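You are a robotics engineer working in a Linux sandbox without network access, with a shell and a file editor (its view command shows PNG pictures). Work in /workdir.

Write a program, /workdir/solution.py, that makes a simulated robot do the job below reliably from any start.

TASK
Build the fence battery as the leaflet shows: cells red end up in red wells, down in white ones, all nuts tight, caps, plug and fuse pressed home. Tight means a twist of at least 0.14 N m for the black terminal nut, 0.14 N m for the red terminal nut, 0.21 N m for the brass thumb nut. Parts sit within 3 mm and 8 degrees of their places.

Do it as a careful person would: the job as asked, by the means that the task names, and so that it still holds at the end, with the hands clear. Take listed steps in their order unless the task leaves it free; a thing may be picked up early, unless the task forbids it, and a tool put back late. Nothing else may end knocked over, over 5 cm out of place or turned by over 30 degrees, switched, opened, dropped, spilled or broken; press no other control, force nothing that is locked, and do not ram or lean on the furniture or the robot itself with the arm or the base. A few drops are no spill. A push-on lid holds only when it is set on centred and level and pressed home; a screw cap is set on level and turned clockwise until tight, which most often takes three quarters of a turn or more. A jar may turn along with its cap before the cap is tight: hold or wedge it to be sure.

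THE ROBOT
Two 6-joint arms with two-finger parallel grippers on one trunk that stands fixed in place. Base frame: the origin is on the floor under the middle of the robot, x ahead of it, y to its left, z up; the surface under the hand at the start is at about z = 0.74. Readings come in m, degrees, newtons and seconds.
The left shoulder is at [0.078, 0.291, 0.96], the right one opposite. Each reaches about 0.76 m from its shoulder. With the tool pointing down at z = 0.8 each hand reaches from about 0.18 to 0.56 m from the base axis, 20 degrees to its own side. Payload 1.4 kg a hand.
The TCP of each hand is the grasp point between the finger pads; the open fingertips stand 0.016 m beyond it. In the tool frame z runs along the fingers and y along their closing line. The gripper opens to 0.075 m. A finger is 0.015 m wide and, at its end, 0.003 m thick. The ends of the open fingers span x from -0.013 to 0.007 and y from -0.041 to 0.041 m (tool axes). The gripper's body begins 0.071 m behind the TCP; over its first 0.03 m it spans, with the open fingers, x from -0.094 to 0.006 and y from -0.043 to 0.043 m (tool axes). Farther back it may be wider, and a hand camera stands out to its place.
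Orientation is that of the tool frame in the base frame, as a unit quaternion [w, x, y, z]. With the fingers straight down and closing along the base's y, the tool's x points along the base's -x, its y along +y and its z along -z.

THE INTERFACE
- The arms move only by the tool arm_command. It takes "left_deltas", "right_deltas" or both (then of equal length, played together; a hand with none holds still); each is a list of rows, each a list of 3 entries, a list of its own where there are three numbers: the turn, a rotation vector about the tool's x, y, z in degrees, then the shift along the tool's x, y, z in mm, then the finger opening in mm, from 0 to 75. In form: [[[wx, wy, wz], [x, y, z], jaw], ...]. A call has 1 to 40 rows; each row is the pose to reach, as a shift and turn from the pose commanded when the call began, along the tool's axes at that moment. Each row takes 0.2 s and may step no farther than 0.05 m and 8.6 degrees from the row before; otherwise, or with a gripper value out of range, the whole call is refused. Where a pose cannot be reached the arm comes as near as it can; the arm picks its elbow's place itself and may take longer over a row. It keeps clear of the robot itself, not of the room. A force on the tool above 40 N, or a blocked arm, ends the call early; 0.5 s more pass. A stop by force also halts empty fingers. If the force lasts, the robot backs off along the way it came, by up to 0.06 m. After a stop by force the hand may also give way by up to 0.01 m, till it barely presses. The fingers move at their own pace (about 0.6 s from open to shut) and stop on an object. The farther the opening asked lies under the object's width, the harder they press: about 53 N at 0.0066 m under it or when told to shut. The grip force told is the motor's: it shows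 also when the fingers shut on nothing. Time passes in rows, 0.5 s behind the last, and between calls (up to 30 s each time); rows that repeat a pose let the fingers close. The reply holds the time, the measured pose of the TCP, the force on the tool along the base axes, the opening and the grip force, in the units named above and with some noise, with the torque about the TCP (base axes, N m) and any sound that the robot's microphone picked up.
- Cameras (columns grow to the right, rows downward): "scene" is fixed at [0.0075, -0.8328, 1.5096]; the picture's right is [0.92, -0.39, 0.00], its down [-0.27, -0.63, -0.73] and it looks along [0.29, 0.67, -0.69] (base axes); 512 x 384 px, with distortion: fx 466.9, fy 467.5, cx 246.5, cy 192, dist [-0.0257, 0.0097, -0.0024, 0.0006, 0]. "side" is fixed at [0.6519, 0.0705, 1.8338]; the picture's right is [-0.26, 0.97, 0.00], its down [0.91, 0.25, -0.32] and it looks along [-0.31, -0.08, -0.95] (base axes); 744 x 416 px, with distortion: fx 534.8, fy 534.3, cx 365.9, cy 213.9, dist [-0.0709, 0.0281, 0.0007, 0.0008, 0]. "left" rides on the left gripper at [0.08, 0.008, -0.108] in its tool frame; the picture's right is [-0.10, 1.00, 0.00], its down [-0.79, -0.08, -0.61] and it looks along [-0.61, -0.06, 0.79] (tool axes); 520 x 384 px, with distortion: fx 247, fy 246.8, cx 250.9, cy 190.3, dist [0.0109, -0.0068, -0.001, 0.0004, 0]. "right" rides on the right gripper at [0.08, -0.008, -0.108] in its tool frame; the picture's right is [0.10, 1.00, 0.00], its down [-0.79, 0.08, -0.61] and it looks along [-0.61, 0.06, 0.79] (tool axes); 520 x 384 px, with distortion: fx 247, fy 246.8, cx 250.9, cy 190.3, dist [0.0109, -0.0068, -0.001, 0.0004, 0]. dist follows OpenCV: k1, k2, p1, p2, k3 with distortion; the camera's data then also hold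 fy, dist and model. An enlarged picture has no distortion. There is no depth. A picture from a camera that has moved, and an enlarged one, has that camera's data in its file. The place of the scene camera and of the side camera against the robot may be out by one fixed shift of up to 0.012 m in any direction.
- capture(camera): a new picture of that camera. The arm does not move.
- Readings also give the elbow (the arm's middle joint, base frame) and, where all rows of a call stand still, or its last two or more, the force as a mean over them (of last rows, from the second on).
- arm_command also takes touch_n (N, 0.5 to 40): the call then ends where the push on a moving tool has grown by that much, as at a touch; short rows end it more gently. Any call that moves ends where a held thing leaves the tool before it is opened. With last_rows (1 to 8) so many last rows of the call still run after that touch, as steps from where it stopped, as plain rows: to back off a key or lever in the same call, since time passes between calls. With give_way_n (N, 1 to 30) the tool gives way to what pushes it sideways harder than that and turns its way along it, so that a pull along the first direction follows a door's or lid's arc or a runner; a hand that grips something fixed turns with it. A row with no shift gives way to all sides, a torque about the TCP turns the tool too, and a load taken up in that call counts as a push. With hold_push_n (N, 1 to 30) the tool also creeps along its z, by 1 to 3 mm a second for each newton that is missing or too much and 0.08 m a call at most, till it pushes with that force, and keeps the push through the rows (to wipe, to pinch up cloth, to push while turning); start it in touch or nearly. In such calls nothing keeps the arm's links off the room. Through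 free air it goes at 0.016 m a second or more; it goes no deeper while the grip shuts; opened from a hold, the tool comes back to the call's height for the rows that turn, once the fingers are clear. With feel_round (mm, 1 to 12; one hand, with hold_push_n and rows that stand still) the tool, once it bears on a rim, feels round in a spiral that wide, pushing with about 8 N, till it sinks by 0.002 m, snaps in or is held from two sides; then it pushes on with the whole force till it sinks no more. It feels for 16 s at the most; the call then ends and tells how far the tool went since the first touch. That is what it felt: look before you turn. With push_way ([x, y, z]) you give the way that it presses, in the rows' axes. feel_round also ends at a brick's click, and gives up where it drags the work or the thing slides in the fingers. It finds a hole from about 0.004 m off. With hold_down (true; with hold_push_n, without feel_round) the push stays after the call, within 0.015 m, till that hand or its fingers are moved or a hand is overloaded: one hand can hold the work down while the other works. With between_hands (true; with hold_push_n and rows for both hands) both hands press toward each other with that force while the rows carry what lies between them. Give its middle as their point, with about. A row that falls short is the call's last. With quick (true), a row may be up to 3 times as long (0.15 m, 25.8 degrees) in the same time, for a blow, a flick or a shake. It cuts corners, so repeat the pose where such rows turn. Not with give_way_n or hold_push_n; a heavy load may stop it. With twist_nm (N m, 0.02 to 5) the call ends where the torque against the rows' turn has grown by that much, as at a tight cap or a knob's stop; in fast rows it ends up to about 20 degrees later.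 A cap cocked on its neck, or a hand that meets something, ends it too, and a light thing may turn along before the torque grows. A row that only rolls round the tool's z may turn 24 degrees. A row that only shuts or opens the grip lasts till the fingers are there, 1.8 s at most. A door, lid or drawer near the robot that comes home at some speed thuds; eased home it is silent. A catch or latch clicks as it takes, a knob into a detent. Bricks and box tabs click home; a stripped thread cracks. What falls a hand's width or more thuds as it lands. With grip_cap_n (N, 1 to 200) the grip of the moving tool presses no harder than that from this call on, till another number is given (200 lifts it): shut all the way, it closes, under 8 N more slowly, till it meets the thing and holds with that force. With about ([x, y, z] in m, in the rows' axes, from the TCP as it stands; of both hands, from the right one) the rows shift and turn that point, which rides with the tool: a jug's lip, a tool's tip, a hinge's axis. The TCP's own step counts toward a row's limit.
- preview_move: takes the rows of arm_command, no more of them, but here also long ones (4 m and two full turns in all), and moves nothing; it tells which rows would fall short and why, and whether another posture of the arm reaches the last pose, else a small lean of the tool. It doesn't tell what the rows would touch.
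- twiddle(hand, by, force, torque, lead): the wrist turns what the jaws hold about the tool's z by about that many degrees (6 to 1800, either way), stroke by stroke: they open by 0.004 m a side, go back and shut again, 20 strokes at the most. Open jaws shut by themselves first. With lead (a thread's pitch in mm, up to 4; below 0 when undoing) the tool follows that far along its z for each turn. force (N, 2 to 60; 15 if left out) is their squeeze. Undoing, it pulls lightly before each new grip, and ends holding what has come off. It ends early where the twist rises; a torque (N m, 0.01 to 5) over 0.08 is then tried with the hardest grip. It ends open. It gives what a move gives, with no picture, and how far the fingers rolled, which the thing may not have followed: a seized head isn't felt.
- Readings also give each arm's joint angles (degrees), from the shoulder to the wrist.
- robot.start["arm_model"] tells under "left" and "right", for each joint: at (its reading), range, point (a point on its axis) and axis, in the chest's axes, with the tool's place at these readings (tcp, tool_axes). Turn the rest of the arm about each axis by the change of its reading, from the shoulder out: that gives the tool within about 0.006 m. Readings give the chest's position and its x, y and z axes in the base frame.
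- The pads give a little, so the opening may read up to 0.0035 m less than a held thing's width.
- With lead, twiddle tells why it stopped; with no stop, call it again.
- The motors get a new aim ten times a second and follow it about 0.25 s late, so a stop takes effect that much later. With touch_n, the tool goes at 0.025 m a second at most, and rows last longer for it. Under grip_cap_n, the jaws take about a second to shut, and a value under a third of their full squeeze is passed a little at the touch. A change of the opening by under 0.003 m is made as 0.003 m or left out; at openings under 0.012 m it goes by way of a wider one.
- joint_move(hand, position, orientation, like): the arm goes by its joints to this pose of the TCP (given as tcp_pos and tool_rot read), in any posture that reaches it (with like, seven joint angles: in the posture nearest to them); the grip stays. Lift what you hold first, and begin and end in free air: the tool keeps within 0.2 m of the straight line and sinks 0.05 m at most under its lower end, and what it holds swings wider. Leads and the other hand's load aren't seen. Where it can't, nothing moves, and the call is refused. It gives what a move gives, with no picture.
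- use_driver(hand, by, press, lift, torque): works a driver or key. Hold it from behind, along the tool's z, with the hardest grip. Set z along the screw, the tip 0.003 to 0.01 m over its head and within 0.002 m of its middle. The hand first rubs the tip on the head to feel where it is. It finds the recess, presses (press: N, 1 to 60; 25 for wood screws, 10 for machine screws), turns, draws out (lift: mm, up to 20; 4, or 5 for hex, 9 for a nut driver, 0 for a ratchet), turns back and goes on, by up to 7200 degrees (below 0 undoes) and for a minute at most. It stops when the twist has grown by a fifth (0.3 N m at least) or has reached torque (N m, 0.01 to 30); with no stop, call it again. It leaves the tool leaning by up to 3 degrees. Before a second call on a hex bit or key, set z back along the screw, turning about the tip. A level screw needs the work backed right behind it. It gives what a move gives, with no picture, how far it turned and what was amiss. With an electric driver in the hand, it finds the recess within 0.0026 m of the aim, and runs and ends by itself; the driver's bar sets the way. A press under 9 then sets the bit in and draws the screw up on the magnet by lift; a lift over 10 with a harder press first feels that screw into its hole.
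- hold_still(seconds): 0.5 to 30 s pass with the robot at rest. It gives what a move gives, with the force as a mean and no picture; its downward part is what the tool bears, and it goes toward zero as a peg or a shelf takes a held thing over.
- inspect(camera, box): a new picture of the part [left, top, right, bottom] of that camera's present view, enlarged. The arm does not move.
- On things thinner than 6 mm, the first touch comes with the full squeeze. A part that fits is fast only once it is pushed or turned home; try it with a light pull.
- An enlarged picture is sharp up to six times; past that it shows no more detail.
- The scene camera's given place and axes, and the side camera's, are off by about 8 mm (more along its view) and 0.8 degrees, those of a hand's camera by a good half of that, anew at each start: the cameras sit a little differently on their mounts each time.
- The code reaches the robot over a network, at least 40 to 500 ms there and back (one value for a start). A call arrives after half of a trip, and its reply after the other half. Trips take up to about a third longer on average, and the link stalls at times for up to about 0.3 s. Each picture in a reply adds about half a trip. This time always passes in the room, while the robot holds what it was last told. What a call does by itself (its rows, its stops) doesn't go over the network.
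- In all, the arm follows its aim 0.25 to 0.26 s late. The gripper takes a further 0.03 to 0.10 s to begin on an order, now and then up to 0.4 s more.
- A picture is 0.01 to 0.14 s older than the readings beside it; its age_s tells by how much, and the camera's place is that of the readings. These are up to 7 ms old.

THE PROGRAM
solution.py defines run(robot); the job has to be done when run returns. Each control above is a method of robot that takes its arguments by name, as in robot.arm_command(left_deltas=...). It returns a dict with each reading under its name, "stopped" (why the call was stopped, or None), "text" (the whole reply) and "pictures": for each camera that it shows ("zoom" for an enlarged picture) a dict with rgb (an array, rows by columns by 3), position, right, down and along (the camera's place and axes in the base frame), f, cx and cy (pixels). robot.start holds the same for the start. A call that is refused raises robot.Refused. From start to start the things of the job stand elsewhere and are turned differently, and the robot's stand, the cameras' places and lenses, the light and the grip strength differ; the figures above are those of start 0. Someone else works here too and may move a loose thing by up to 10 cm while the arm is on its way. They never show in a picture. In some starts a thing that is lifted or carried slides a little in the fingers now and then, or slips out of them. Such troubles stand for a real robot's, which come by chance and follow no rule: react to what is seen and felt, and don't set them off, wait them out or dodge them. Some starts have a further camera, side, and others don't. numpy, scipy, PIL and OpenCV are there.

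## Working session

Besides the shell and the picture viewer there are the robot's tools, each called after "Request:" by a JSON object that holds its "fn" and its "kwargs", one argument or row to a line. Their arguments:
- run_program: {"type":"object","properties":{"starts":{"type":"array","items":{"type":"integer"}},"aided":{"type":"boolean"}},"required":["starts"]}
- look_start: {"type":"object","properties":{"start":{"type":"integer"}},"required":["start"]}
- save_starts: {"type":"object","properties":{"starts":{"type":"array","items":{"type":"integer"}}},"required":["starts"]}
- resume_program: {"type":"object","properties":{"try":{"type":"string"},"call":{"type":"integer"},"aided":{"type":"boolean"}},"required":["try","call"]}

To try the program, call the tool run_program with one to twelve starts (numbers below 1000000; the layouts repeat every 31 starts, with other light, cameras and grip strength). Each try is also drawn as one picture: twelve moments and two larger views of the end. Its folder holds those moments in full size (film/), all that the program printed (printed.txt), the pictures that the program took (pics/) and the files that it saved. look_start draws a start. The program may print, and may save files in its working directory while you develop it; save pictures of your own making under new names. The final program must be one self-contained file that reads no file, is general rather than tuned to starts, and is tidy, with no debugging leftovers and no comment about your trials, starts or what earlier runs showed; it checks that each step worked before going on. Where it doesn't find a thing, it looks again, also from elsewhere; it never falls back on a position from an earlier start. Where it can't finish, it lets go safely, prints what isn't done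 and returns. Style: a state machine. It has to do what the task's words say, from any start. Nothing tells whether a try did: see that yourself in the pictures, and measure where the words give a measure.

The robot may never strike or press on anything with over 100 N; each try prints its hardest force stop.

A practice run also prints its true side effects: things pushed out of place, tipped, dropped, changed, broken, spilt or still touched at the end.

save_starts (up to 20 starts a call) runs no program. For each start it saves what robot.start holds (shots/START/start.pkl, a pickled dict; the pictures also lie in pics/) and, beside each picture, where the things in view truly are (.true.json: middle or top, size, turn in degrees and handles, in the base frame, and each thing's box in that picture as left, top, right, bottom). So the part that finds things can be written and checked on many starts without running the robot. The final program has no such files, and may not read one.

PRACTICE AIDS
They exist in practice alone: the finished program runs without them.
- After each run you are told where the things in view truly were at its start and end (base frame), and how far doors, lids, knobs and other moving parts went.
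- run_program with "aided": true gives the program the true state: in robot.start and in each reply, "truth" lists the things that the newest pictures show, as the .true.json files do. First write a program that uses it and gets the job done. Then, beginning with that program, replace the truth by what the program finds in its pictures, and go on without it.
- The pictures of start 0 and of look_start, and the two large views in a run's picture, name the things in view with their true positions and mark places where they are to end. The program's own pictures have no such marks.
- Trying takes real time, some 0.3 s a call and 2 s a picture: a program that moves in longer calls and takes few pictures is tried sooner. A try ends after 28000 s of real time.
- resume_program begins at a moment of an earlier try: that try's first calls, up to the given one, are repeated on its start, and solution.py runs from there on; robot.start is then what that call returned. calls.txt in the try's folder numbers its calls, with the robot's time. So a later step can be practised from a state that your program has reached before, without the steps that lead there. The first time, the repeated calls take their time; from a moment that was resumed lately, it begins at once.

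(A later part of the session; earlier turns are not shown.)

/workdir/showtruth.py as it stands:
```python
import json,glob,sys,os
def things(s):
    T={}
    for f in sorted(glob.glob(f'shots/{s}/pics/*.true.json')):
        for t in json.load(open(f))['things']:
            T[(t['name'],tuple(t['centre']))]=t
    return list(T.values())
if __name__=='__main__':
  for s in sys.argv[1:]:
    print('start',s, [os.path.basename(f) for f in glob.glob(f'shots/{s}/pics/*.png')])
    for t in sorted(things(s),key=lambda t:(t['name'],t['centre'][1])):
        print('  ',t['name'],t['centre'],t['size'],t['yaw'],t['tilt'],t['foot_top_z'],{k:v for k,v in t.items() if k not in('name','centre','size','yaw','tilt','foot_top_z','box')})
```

View /workdir/v/a.png

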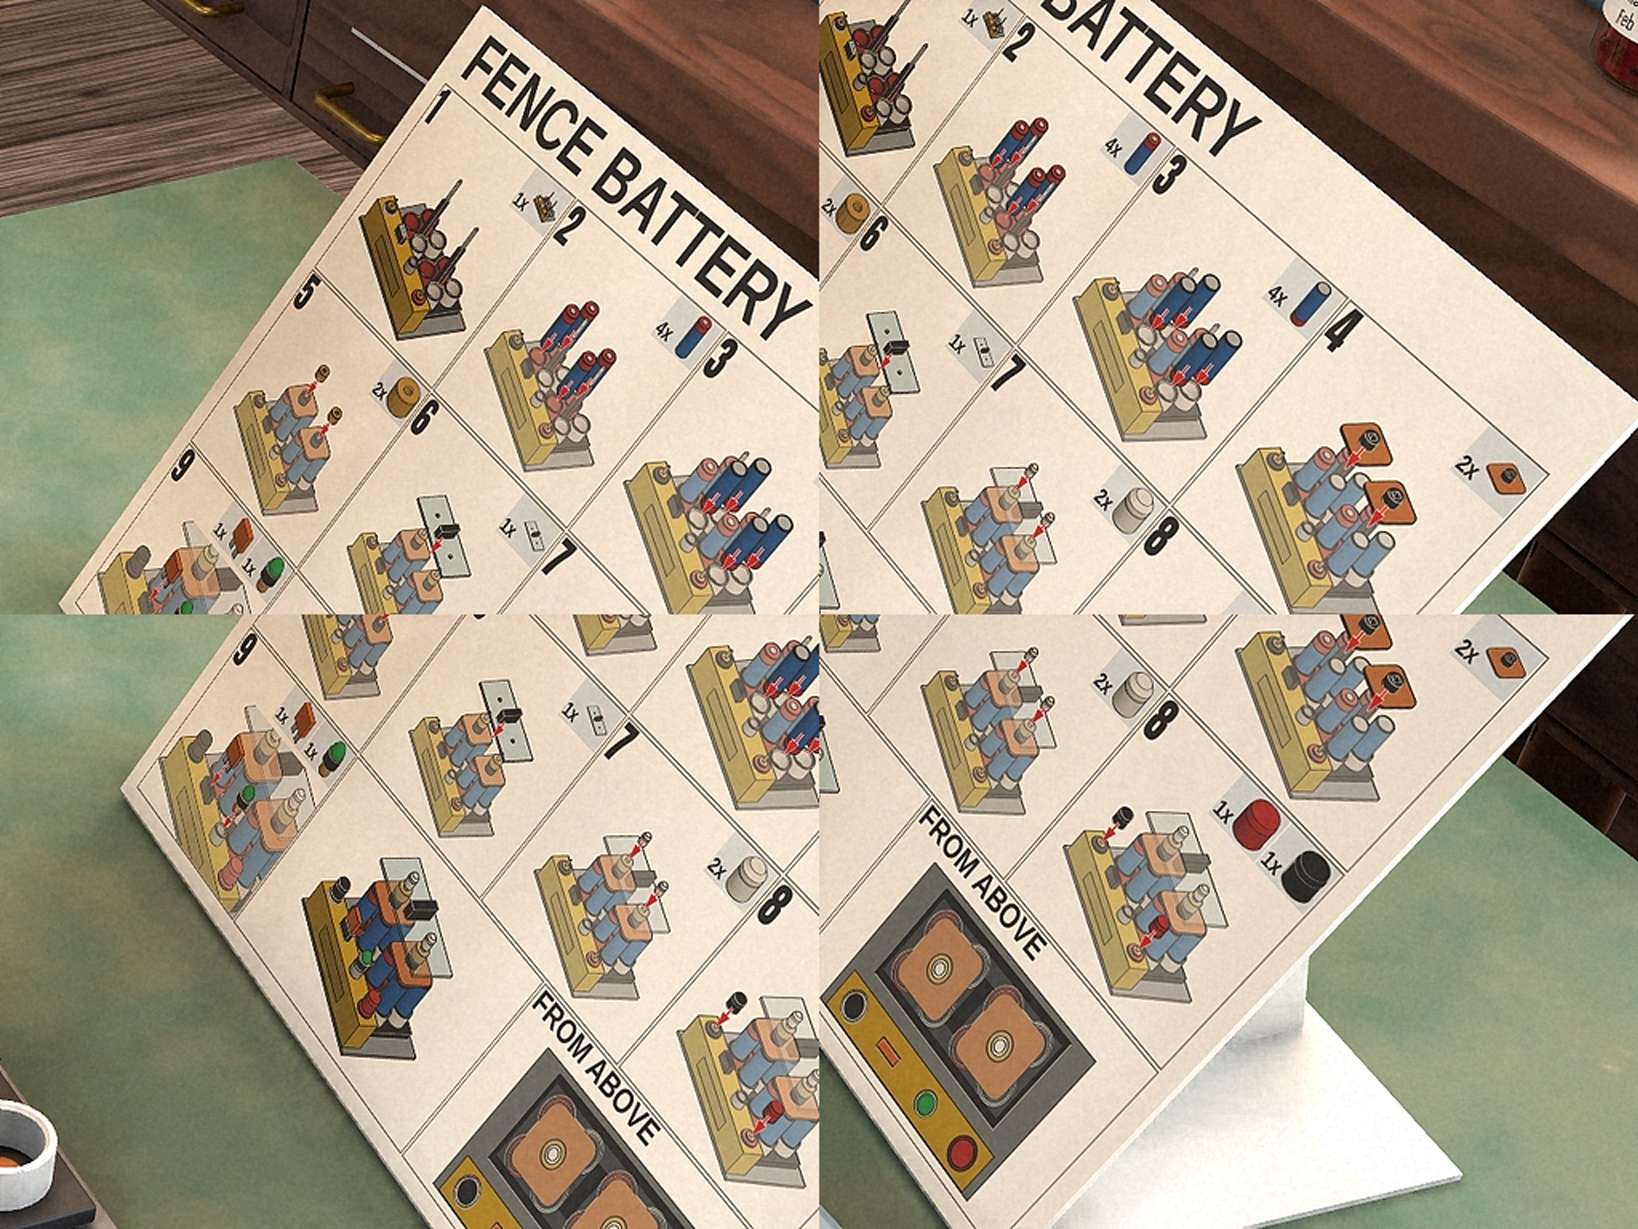

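```bash
cd /workdir; python3 -c "
import cv2,glob,numpy as np
fs=sorted(glob.glob('runs/003_start0/pics/*zoom*.png'))
ims=[cv2.imread(f) for f in fs]
cv2.imwrite('v/a.png',cv2.resize(np.hstack(ims[5:7]),None,fx=1.8,fy=1.8,interpolation=cv2.INTER_CUBIC))
cv2.imwrite('v/b.png',cv2.resize(np.vstack([np.hstack([ims[8],ims[10]]),np.hstack(ims[12:14])]),None,fx=1.2,fy=1.2,interpolation=cv2.INTER_CUBIC))
"
```

```text
(no output)
```

View /workdir/v/a.png

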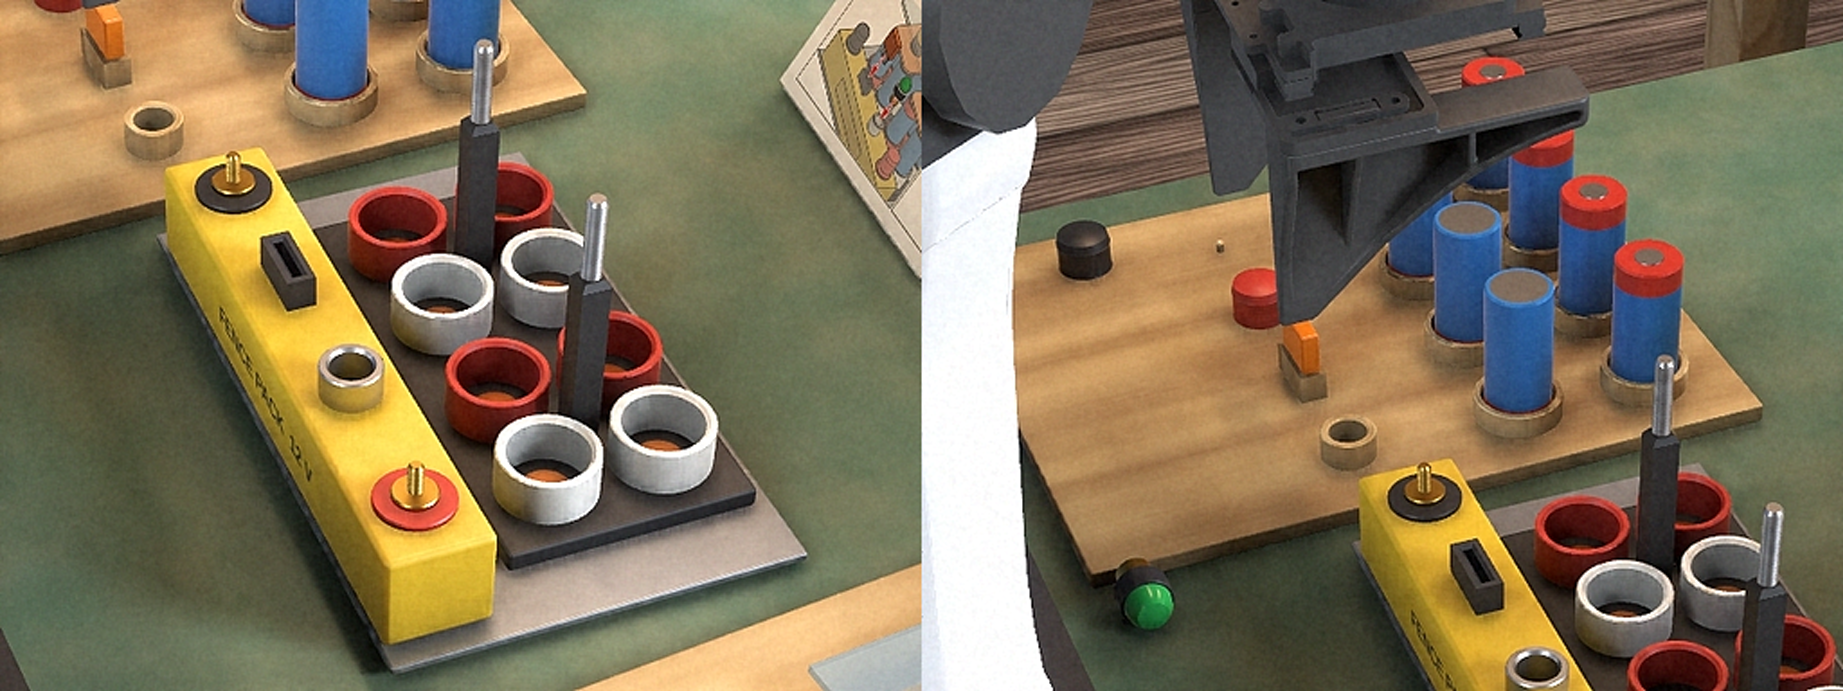

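View /workdir/v/b.png

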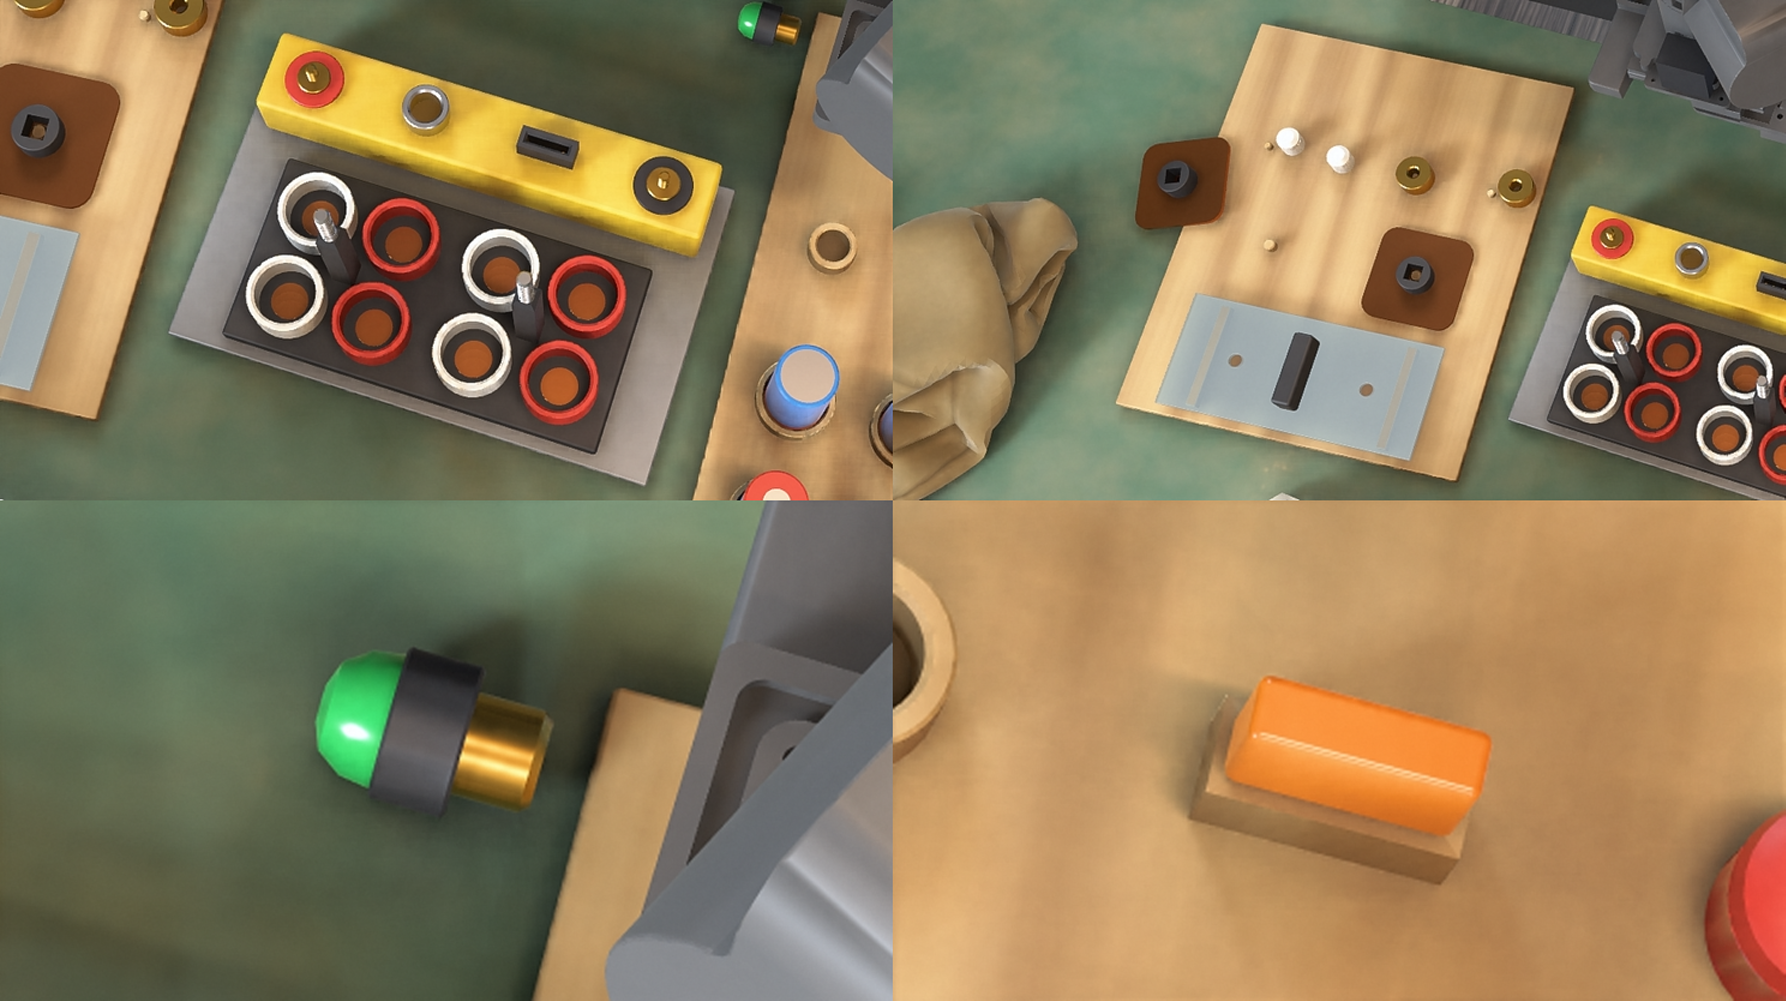

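```bash
cd /workdir; cat > sheet.py <<'E'
import cv2,glob,numpy as np,pickle,sys,os
from showtruth import things
def proj(p,P):
    d=np.asarray(P,float)-p['position']
    x=d@p['right'];y=d@p['down'];z=d@p['along']
    x=x/z;y=y/z
    if 'dist' in p:
        k1,k2,p1,p2,k3=p['dist'];r2=x*x+y*y;s=1+k1*r2+k2*r2*r2+k3*r2**3
        x,y=x*s+2*p1*x*y+p2*(r2+2*x*x),y*s+p1*(r2+2*y*y)+2*p2*x*y
    return np.stack([p['cx']+p['f']*x,p['cy']+p.get('fy',p['f'])*y],-1)
def ortho(p,x0,x1,y0,y1,z,res):
    xs=np.arange(x1,x0,-res);ys=np.arange(y1,y0,-res)
    X,Y=np.meshgrid(xs,ys,indexing='ij')
    uv=proj(p,np.stack([X,Y,np.full_like(X,z)],-1)).astype(np.float32)
    return cv2.remap(p['rgb'][...,::-1].copy(),uv[...,0],uv[...,1],cv2.INTER_CUBIC)
if __name__=='__main__':
    for s in range(31):
        st=pickle.load(open(f'shots/{s}/start.pkl','rb'))
        h=[t for t in things(s) if t['name']=='cell holder'][0]
        print(s,h['centre'],h['yaw'],list(st['pictures']),st['pictures']['scene']['position'],st['pictures']['scene']['rgb'].shape,st['pictures']['scene']['f'],st['pictures']['left']['rgb'].shape,st['pictures']['left']['f'],st['chest position'],st['left_tcp_pos'],st['right_tcp_pos'])
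E
python3 sheet.py
```

```text
0 [0.402, -0.072, 0.806] -92.0 ['scene', 'right', 'left', 'side'] [ 0.0075 -0.8328  1.5096] (384, 512, 3) 466.9 (384, 520, 3) 247.0 [0.0, -0.0, 0.9602] [0.2962, 0.1524, 1.0267] [0.2548, -0.0877, 1.0142]
1 [0.36, -0.178, 0.806] -88.0 ['scene', 'right', 'left', 'side'] [0.9193 0.1885 1.7369] (384, 512, 3) 440.8 (384, 520, 3) 247.0 [-0.0001, -0.0, 0.9598] [0.2806, 0.4327, 0.97] [0.3013, -0.1394, 0.9701]
2 [0.534, -0.084, 0.806] -91.0 ['scene', 'right', 'left', 'side'] [ 0.2147 -0.8739  1.4454] (384, 512, 3) 427.5 (384, 520, 3) 247.0 [-0.0001, 0.0, 0.9602] [0.2487, 0.4771, 0.9681] [0.3054, -0.1301, 0.9713]
3 [0.499, -0.034, 0.806] -91.0 ['scene', 'right', 'left', 'side'] [ 0.3648 -0.82    1.4488] (384, 512, 3) 370.0 (384, 520, 3) 247.0 [0.0001, -0.0001, 0.9599] [0.2259, 0.4993, 0.9688] [0.2875, -0.4197, 0.9657]
4 [0.496, -0.039, 0.806] -91.0 ['scene', 'right', 'left', 'side'] [ 0.0805 -0.6199  1.6247] (384, 512, 3) 421.6 (384, 520, 3) 247.0 [-0.0001, -0.0, 0.9599] [0.3419, 0.2577, 0.9711] [0.2877, -0.4189, 0.9683]
5 [0.32, -0.181, 0.806] -81.0 ['scene', 'right', 'left', 'side'] [ 1.0894 -0.2657  1.525 ] (384, 512, 3) 455.1 (384, 520, 3) 247.0 [-0.0001, -0.0, 0.96] [0.2809, 0.4305, 0.9688] [0.3181, -0.2327, 1.0008]
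6 [0.366, -0.087, 0.806] -87.0 ['scene', 'right', 'left', 'side'] [ 1.0077 -0.5617  1.8868] (384, 512, 3) 514.2 (384, 520, 3) 247.0 [-0.0002, -0.0001, 0.9599] [0.3267, 0.2232, 0.9703] [0.2516, -0.1007, 1.018]
7 [0.48, -0.177, 0.806] -88.0 ['scene', 'right', 'left', 'side'] [-0.0729 -1.1629  1.558 ] (384, 512, 3) 514.2 (384, 520, 3) 247.0 [-0.0001, 0.0, 0.96] [0.31, 0.1173, 0.9699] [0.2828, -0.176, 0.9972]
8 [0.442, -0.086, 0.806] -94.0 ['scene', 'right', 'left', 'side'] [ 0.2291 -0.8687  1.3976] (384, 512, 3) 380.1 (384, 520, 3) 247.0 [0.0, 0.0, 0.9599] [0.2445, 0.4823, 0.9675] [0.3076, -0.1229, 0.9716]
9 [0.421, -0.069, 0.806] -89.0 ['scene', 'right', 'left', 'side'] [ 1.0195 -0.336   1.4682] (384, 512, 3) 424.6 (384, 520, 3) 247.0 [0.0, 0.0001, 0.9601] [0.3191, 0.2355, 0.9705] [0.3125, -0.1026, 0.9714]
10 [0.382, -0.221, 0.806] -87.0 ['scene', 'right', 'left', 'side'] [ 1.0964 -0.9978  1.6732] (384, 512, 3) 514.2 (384, 520, 3) 247.0 [-0.0001, -0.0002, 0.96] [0.2929, 0.4105, 0.992] [0.3143, -0.2383, 0.9706]
11 [0.395, -0.173, 0.806] -87.0 ['scene', 'right', 'left', 'side'] [0.6663 0.5557 1.6032] (384, 512, 3) 464.1 (384, 520, 3) 247.0 [0.0, 0.0001, 0.9599] [0.286, 0.4294, 0.9697] [0.3175, -0.2334, 0.9708]
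12 [0.437, -0.09, 0.806] -93.0 ['scene', 'right', 'left', 'side'] [ 0.6009 -0.7454  1.5507] (384, 512, 3) 348.5 (384, 520, 3) 247.0 [-0.0001, 0.0001, 0.9599] [0.2429, 0.4799, 1.0103] [0.3175, -0.098, 0.9709]
13 [0.341, -0.192, 0.806] -90.0 ['scene', 'right', 'left', 'side'] [ 0.9455 -0.3979  1.6915] (384, 512, 3) 458.7 (384, 520, 3) 247.0 [-0.0001, -0.0001, 0.9602] [0.2903, 0.4248, 1.0066] [0.2919, -0.1601, 0.9959]
14 [0.444, -0.08, 0.806] -91.0 ['scene', 'right', 'left', 'side'] [0.11   0.4924 1.6871] (384, 512, 3) 514.2 (384, 520, 3) 247.0 [0.0001, 0.0, 0.9601] [0.2453, 0.4823, 0.9988] [0.2771, -0.4405, 0.9697]
15 [0.491, -0.192, 0.806] -91.0 ['scene', 'right', 'left', 'side'] [ 1.1741 -0.6093  1.4784] (384, 512, 3) 464.8 (384, 520, 3) 247.0 [0.0, 0.0001, 0.96] [0.2783, 0.4411, 0.969] [0.3468, -0.1912, 0.9714]
16 [0.409, -0.032, 0.806] -95.0 ['scene', 'right', 'left', 'side'] [-0.2082 -0.5899  1.8785] (384, 512, 3) 514.2 (384, 520, 3) 247.0 [0.0001, 0.0, 0.9601] [0.3024, 0.2522, 0.9692] [0.2939, -0.4072, 0.9671]
17 [0.378, -0.076, 0.806] -96.0 ['scene', 'right', 'left', 'side'] [0.0508 0.7914 1.9003] (384, 512, 3) 514.2 (384, 520, 3) 247.0 [0.0001, 0.0, 0.96] [0.3183, 0.2355, 0.971] [0.2836, -0.4261, 0.968]
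18 [0.5, -0.128, 0.806] -92.0 ['scene', 'right', 'left', 'side'] [ 1.1407 -0.329   1.4788] (384, 512, 3) 444.7 (384, 520, 3) 247.0 [0.0001, -0.0001, 0.9601] [0.2962, 0.1521, 0.9707] [0.2653, -0.4559, 0.9676]
19 [0.465, -0.119, 0.806] -88.0 ['scene', 'right', 'left', 'side'] [-0.2802 -0.5464  1.4618] (384, 512, 3) 421.5 (384, 520, 3) 247.0 [0.0, -0.0, 0.9601] [0.2621, 0.4686, 0.9935] [0.309, -0.1252, 0.997]
20 [0.434, -0.079, 0.806] -82.0 ['scene', 'right', 'left', 'side'] [-0.0421  0.6355  1.9378] (384, 512, 3) 514.2 (384, 520, 3) 247.0 [-0.0001, -0.0001, 0.9598] [0.3267, 0.2238, 0.9704] [0.277, -0.4406, 0.9686]
21 [0.49, -0.122, 0.806] -88.0 ['scene', 'right', 'left', 'side'] [0.5959 0.5526 1.712 ] (384, 512, 3) 499.7 (384, 520, 3) 247.0 [0.0, -0.0003, 0.9601] [0.2593, 0.4675, 0.9667] [0.2987, -0.1462, 1.0199]
22 [0.443, -0.178, 0.806] -86.0 ['scene', 'right', 'left', 'side'] [ 0.9602 -0.5296  1.6694] (384, 512, 3) 406.3 (384, 520, 3) 247.0 [0.0, -0.0001, 0.9599] [0.2771, 0.4411, 0.9675] [0.2895, -0.1637, 1.0039]
23 [0.5, -0.12, 0.806] -87.0 ['scene', 'right', 'left', 'side'] [ 0.2592 -0.7286  1.6592] (384, 512, 3) 354.7 (384, 520, 3) 247.0 [0.0, -0.0001, 0.9598] [0.2669, 0.4536, 0.9684] [0.2556, -0.472, 0.9688]
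24 [0.464, -0.084, 0.806] -86.0 ['scene', 'right', 'left', 'side'] [0.0245 0.9102 2.2858] (384, 512, 3) 514.2 (384, 520, 3) 247.0 [0.0, -0.0, 0.96] [0.3356, 0.2056, 0.9709] [0.2786, -0.4384, 0.9663]
25 [0.417, -0.14, 0.806] -93.0 ['scene', 'right', 'left', 'side'] [-0.0583 -1.1122  1.6845] (384, 512, 3) 514.2 (384, 520, 3) 247.0 [-0.0001, -0.0, 0.9599] [0.2633, 0.4619, 0.9674] [0.2517, -0.104, 1.0091]
26 [0.457, -0.086, 0.806] -93.0 ['scene', 'right', 'left', 'side'] [0.4509 0.6708 1.627 ] (384, 512, 3) 466.8 (384, 520, 3) 247.0 [0.0, -0.0002, 0.96] [0.242, 0.4825, 0.9684] [0.3138, -0.1058, 0.9715]
27 [0.358, -0.124, 0.806] -91.0 ['scene', 'right', 'left', 'side'] [ 1.0664 -0.352   1.4281] (384, 512, 3) 466.6 (384, 520, 3) 247.0 [0.0001, -0.0001, 0.96] [0.3049, 0.1366, 0.9712] [0.3083, -0.1208, 0.9708]
28 [0.451, -0.235, 0.806] -86.0 ['scene', 'right', 'left', 'side'] [0.7411 0.5383 1.642 ] (384, 512, 3) 475.7 (384, 520, 3) 247.0 [0.0, -0.0002, 0.9601] [0.2933, 0.4075, 0.9697] [0.3291, -0.2164, 0.9707]
29 [0.468, -0.144, 0.806] -89.0 ['scene', 'right', 'left', 'side'] [ 1.0382 -0.9014  1.7426] (384, 512, 3) 495.9 (384, 520, 3) 247.0 [-0.0001, -0.0001, 0.9601] [0.2617, 0.4654, 0.9687] [0.3144, -0.107, 0.9713]
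30 [0.408, -0.128, 0.806] -92.0 ['scene', 'right', 'left', 'side'] [0.928  0.549  1.8914] (384, 512, 3) 514.2 (384, 520, 3) 247.0 [-0.0001, 0.0001, 0.96] [0.311, 0.1143, 0.9719] [0.3155, -0.1022, 0.9712]
```

```bash
cd /workdir; cat > sheet2.py <<'E'
from sheet import *
ims=[]
for s in range(31):
    st=pickle.load(open(f'shots/{s}/start.pkl','rb'))
    h=[t for t in things(s) if t['name']=='cell holder'][0]['centre']
    row=[ortho(st['pictures'][c],h[0]-.27,h[0]+.25,h[1]-.6,h[1]+.55,0.755,0.0014) for c in ('side','scene')]
    im=np.hstack(row); cv2.putText(im,str(s),(5,25),0,1,(0,255,255),2); ims.append(im)
for k in range(8):
    cv2.imwrite(f'v/s{k}.png',np.vstack(ims[k*4:k*4+4]))
E
python3 sheet2.py
```

```text
(no output)
```

View /workdir/v/s0.png

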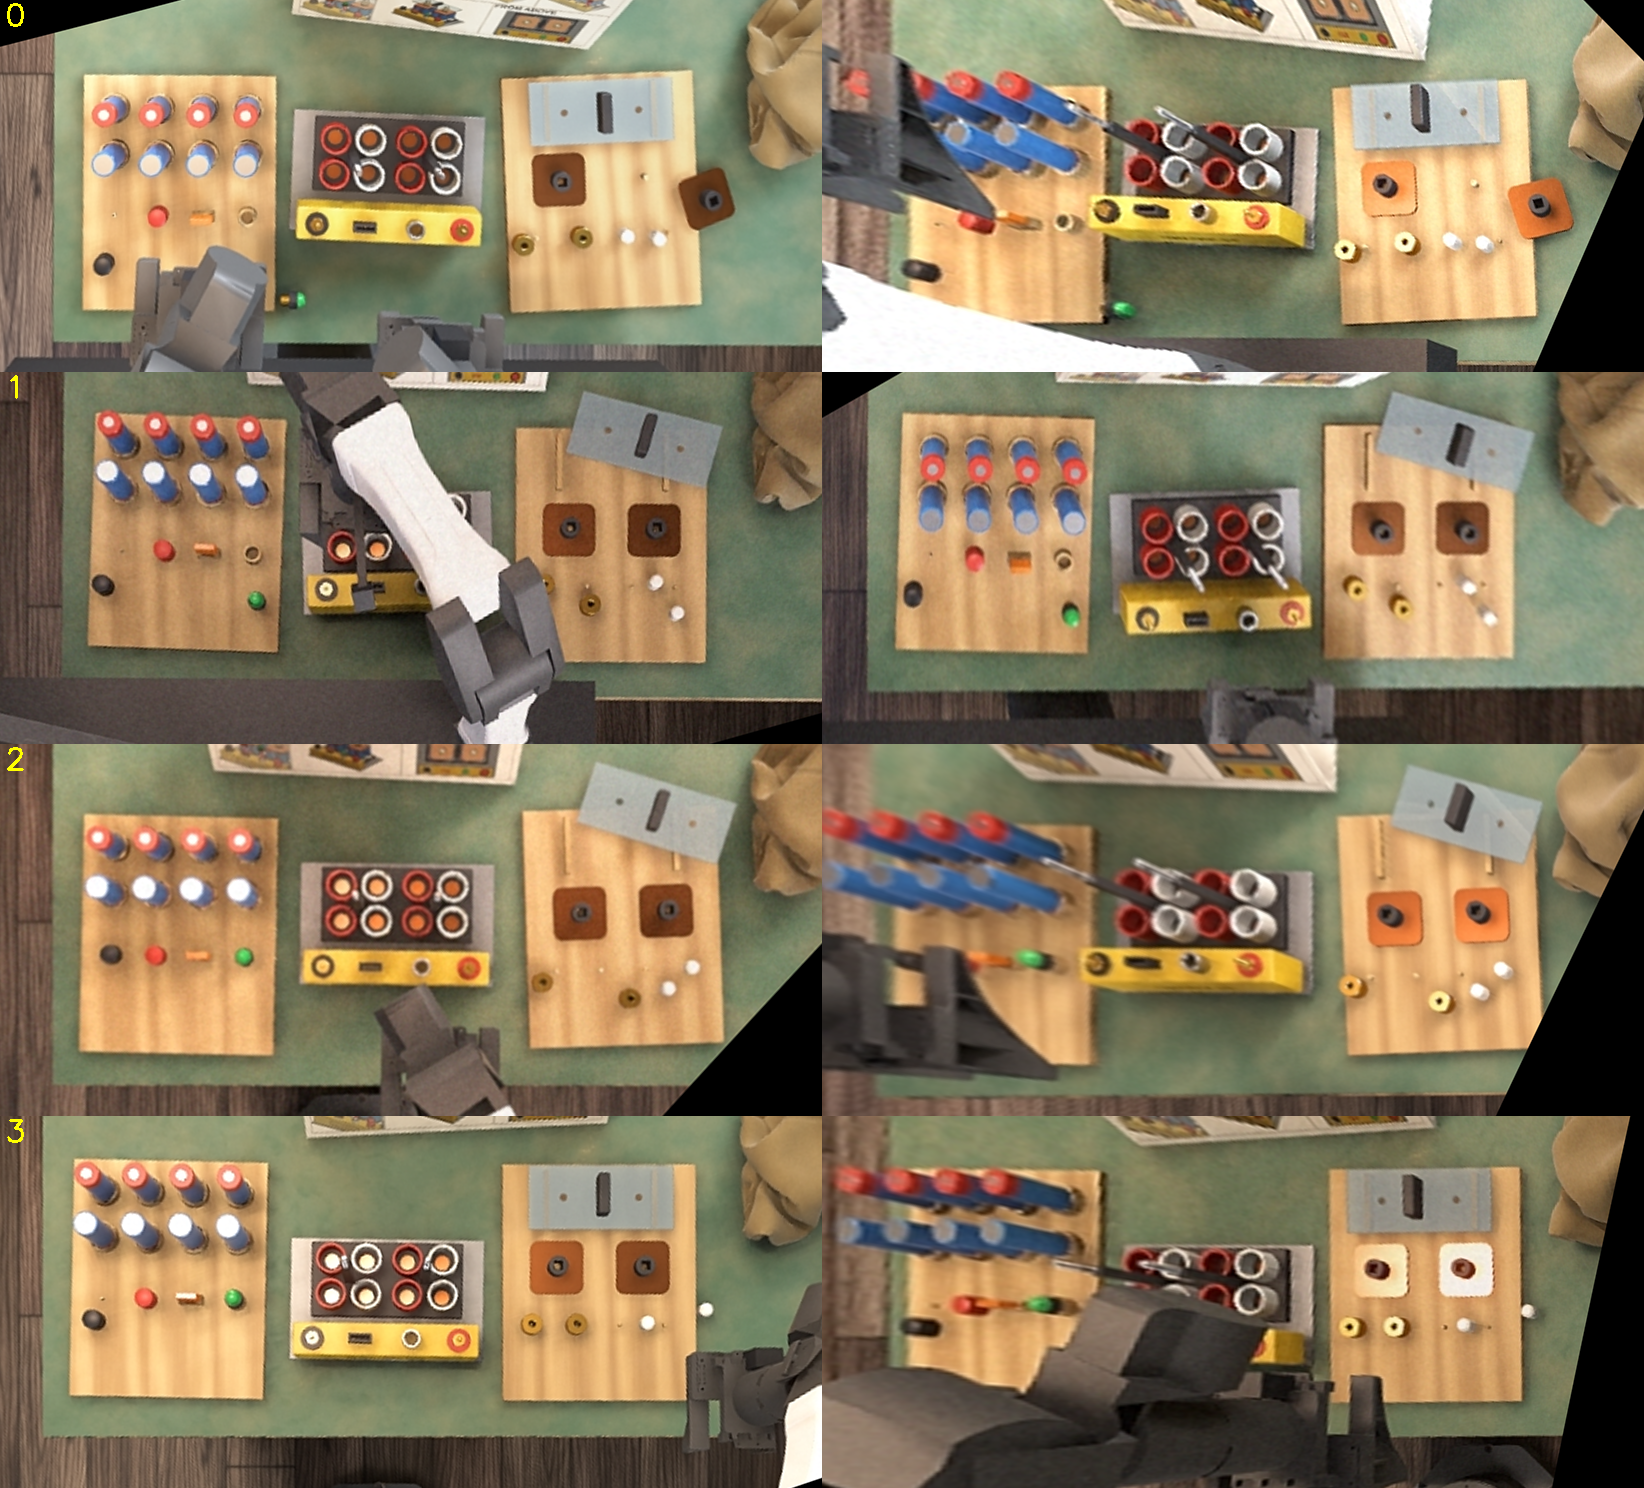

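View /workdir/v/s1.png

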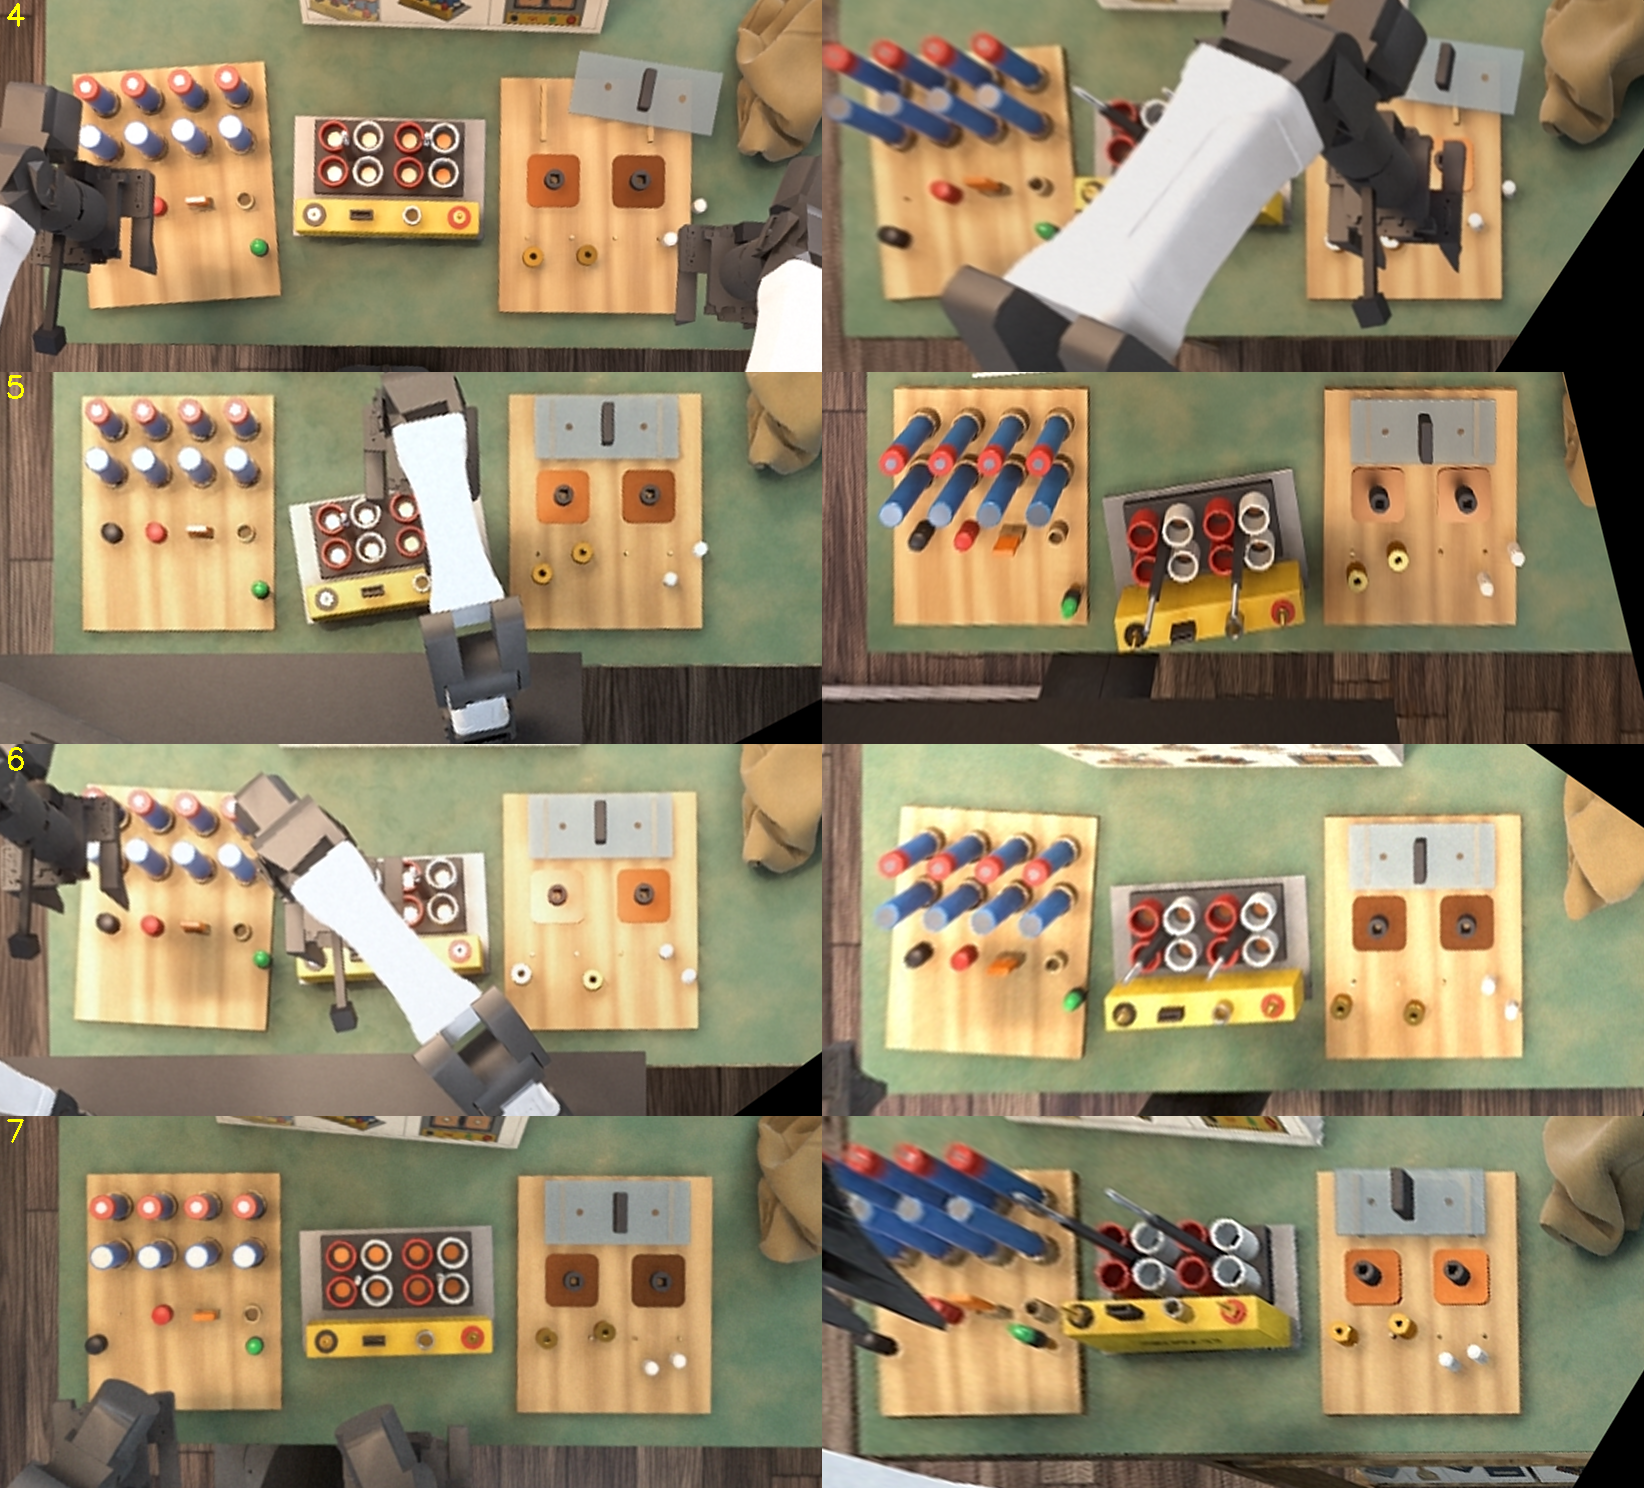

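```bash
cd /workdir; cat > sheet2.py <<'E'
from sheet import *
ims=[]
for s in range(8,31):
    st=pickle.load(open(f'shots/{s}/start.pkl','rb'))
    h=[t for t in things(s) if t['name']=='cell holder'][0]['centre']
    im=ortho(st['pictures']['side'],h[0]-.25,h[0]+.23,h[1]-.56,h[1]+.5,0.755,0.0018); cv2.putText(im,str(s),(5,25),0,1,(0,255,255),2); ims.append(im)
ims.append(ims[-1]*0)
for k in range(2):
    cv2.imwrite(f'v/s{k}.png',np.vstack([np.hstack(ims[k*12+j*3:k*12+j*3+3]) for j in range(4)]))
E
python3 sheet2.py
```

```text
(no output)
```

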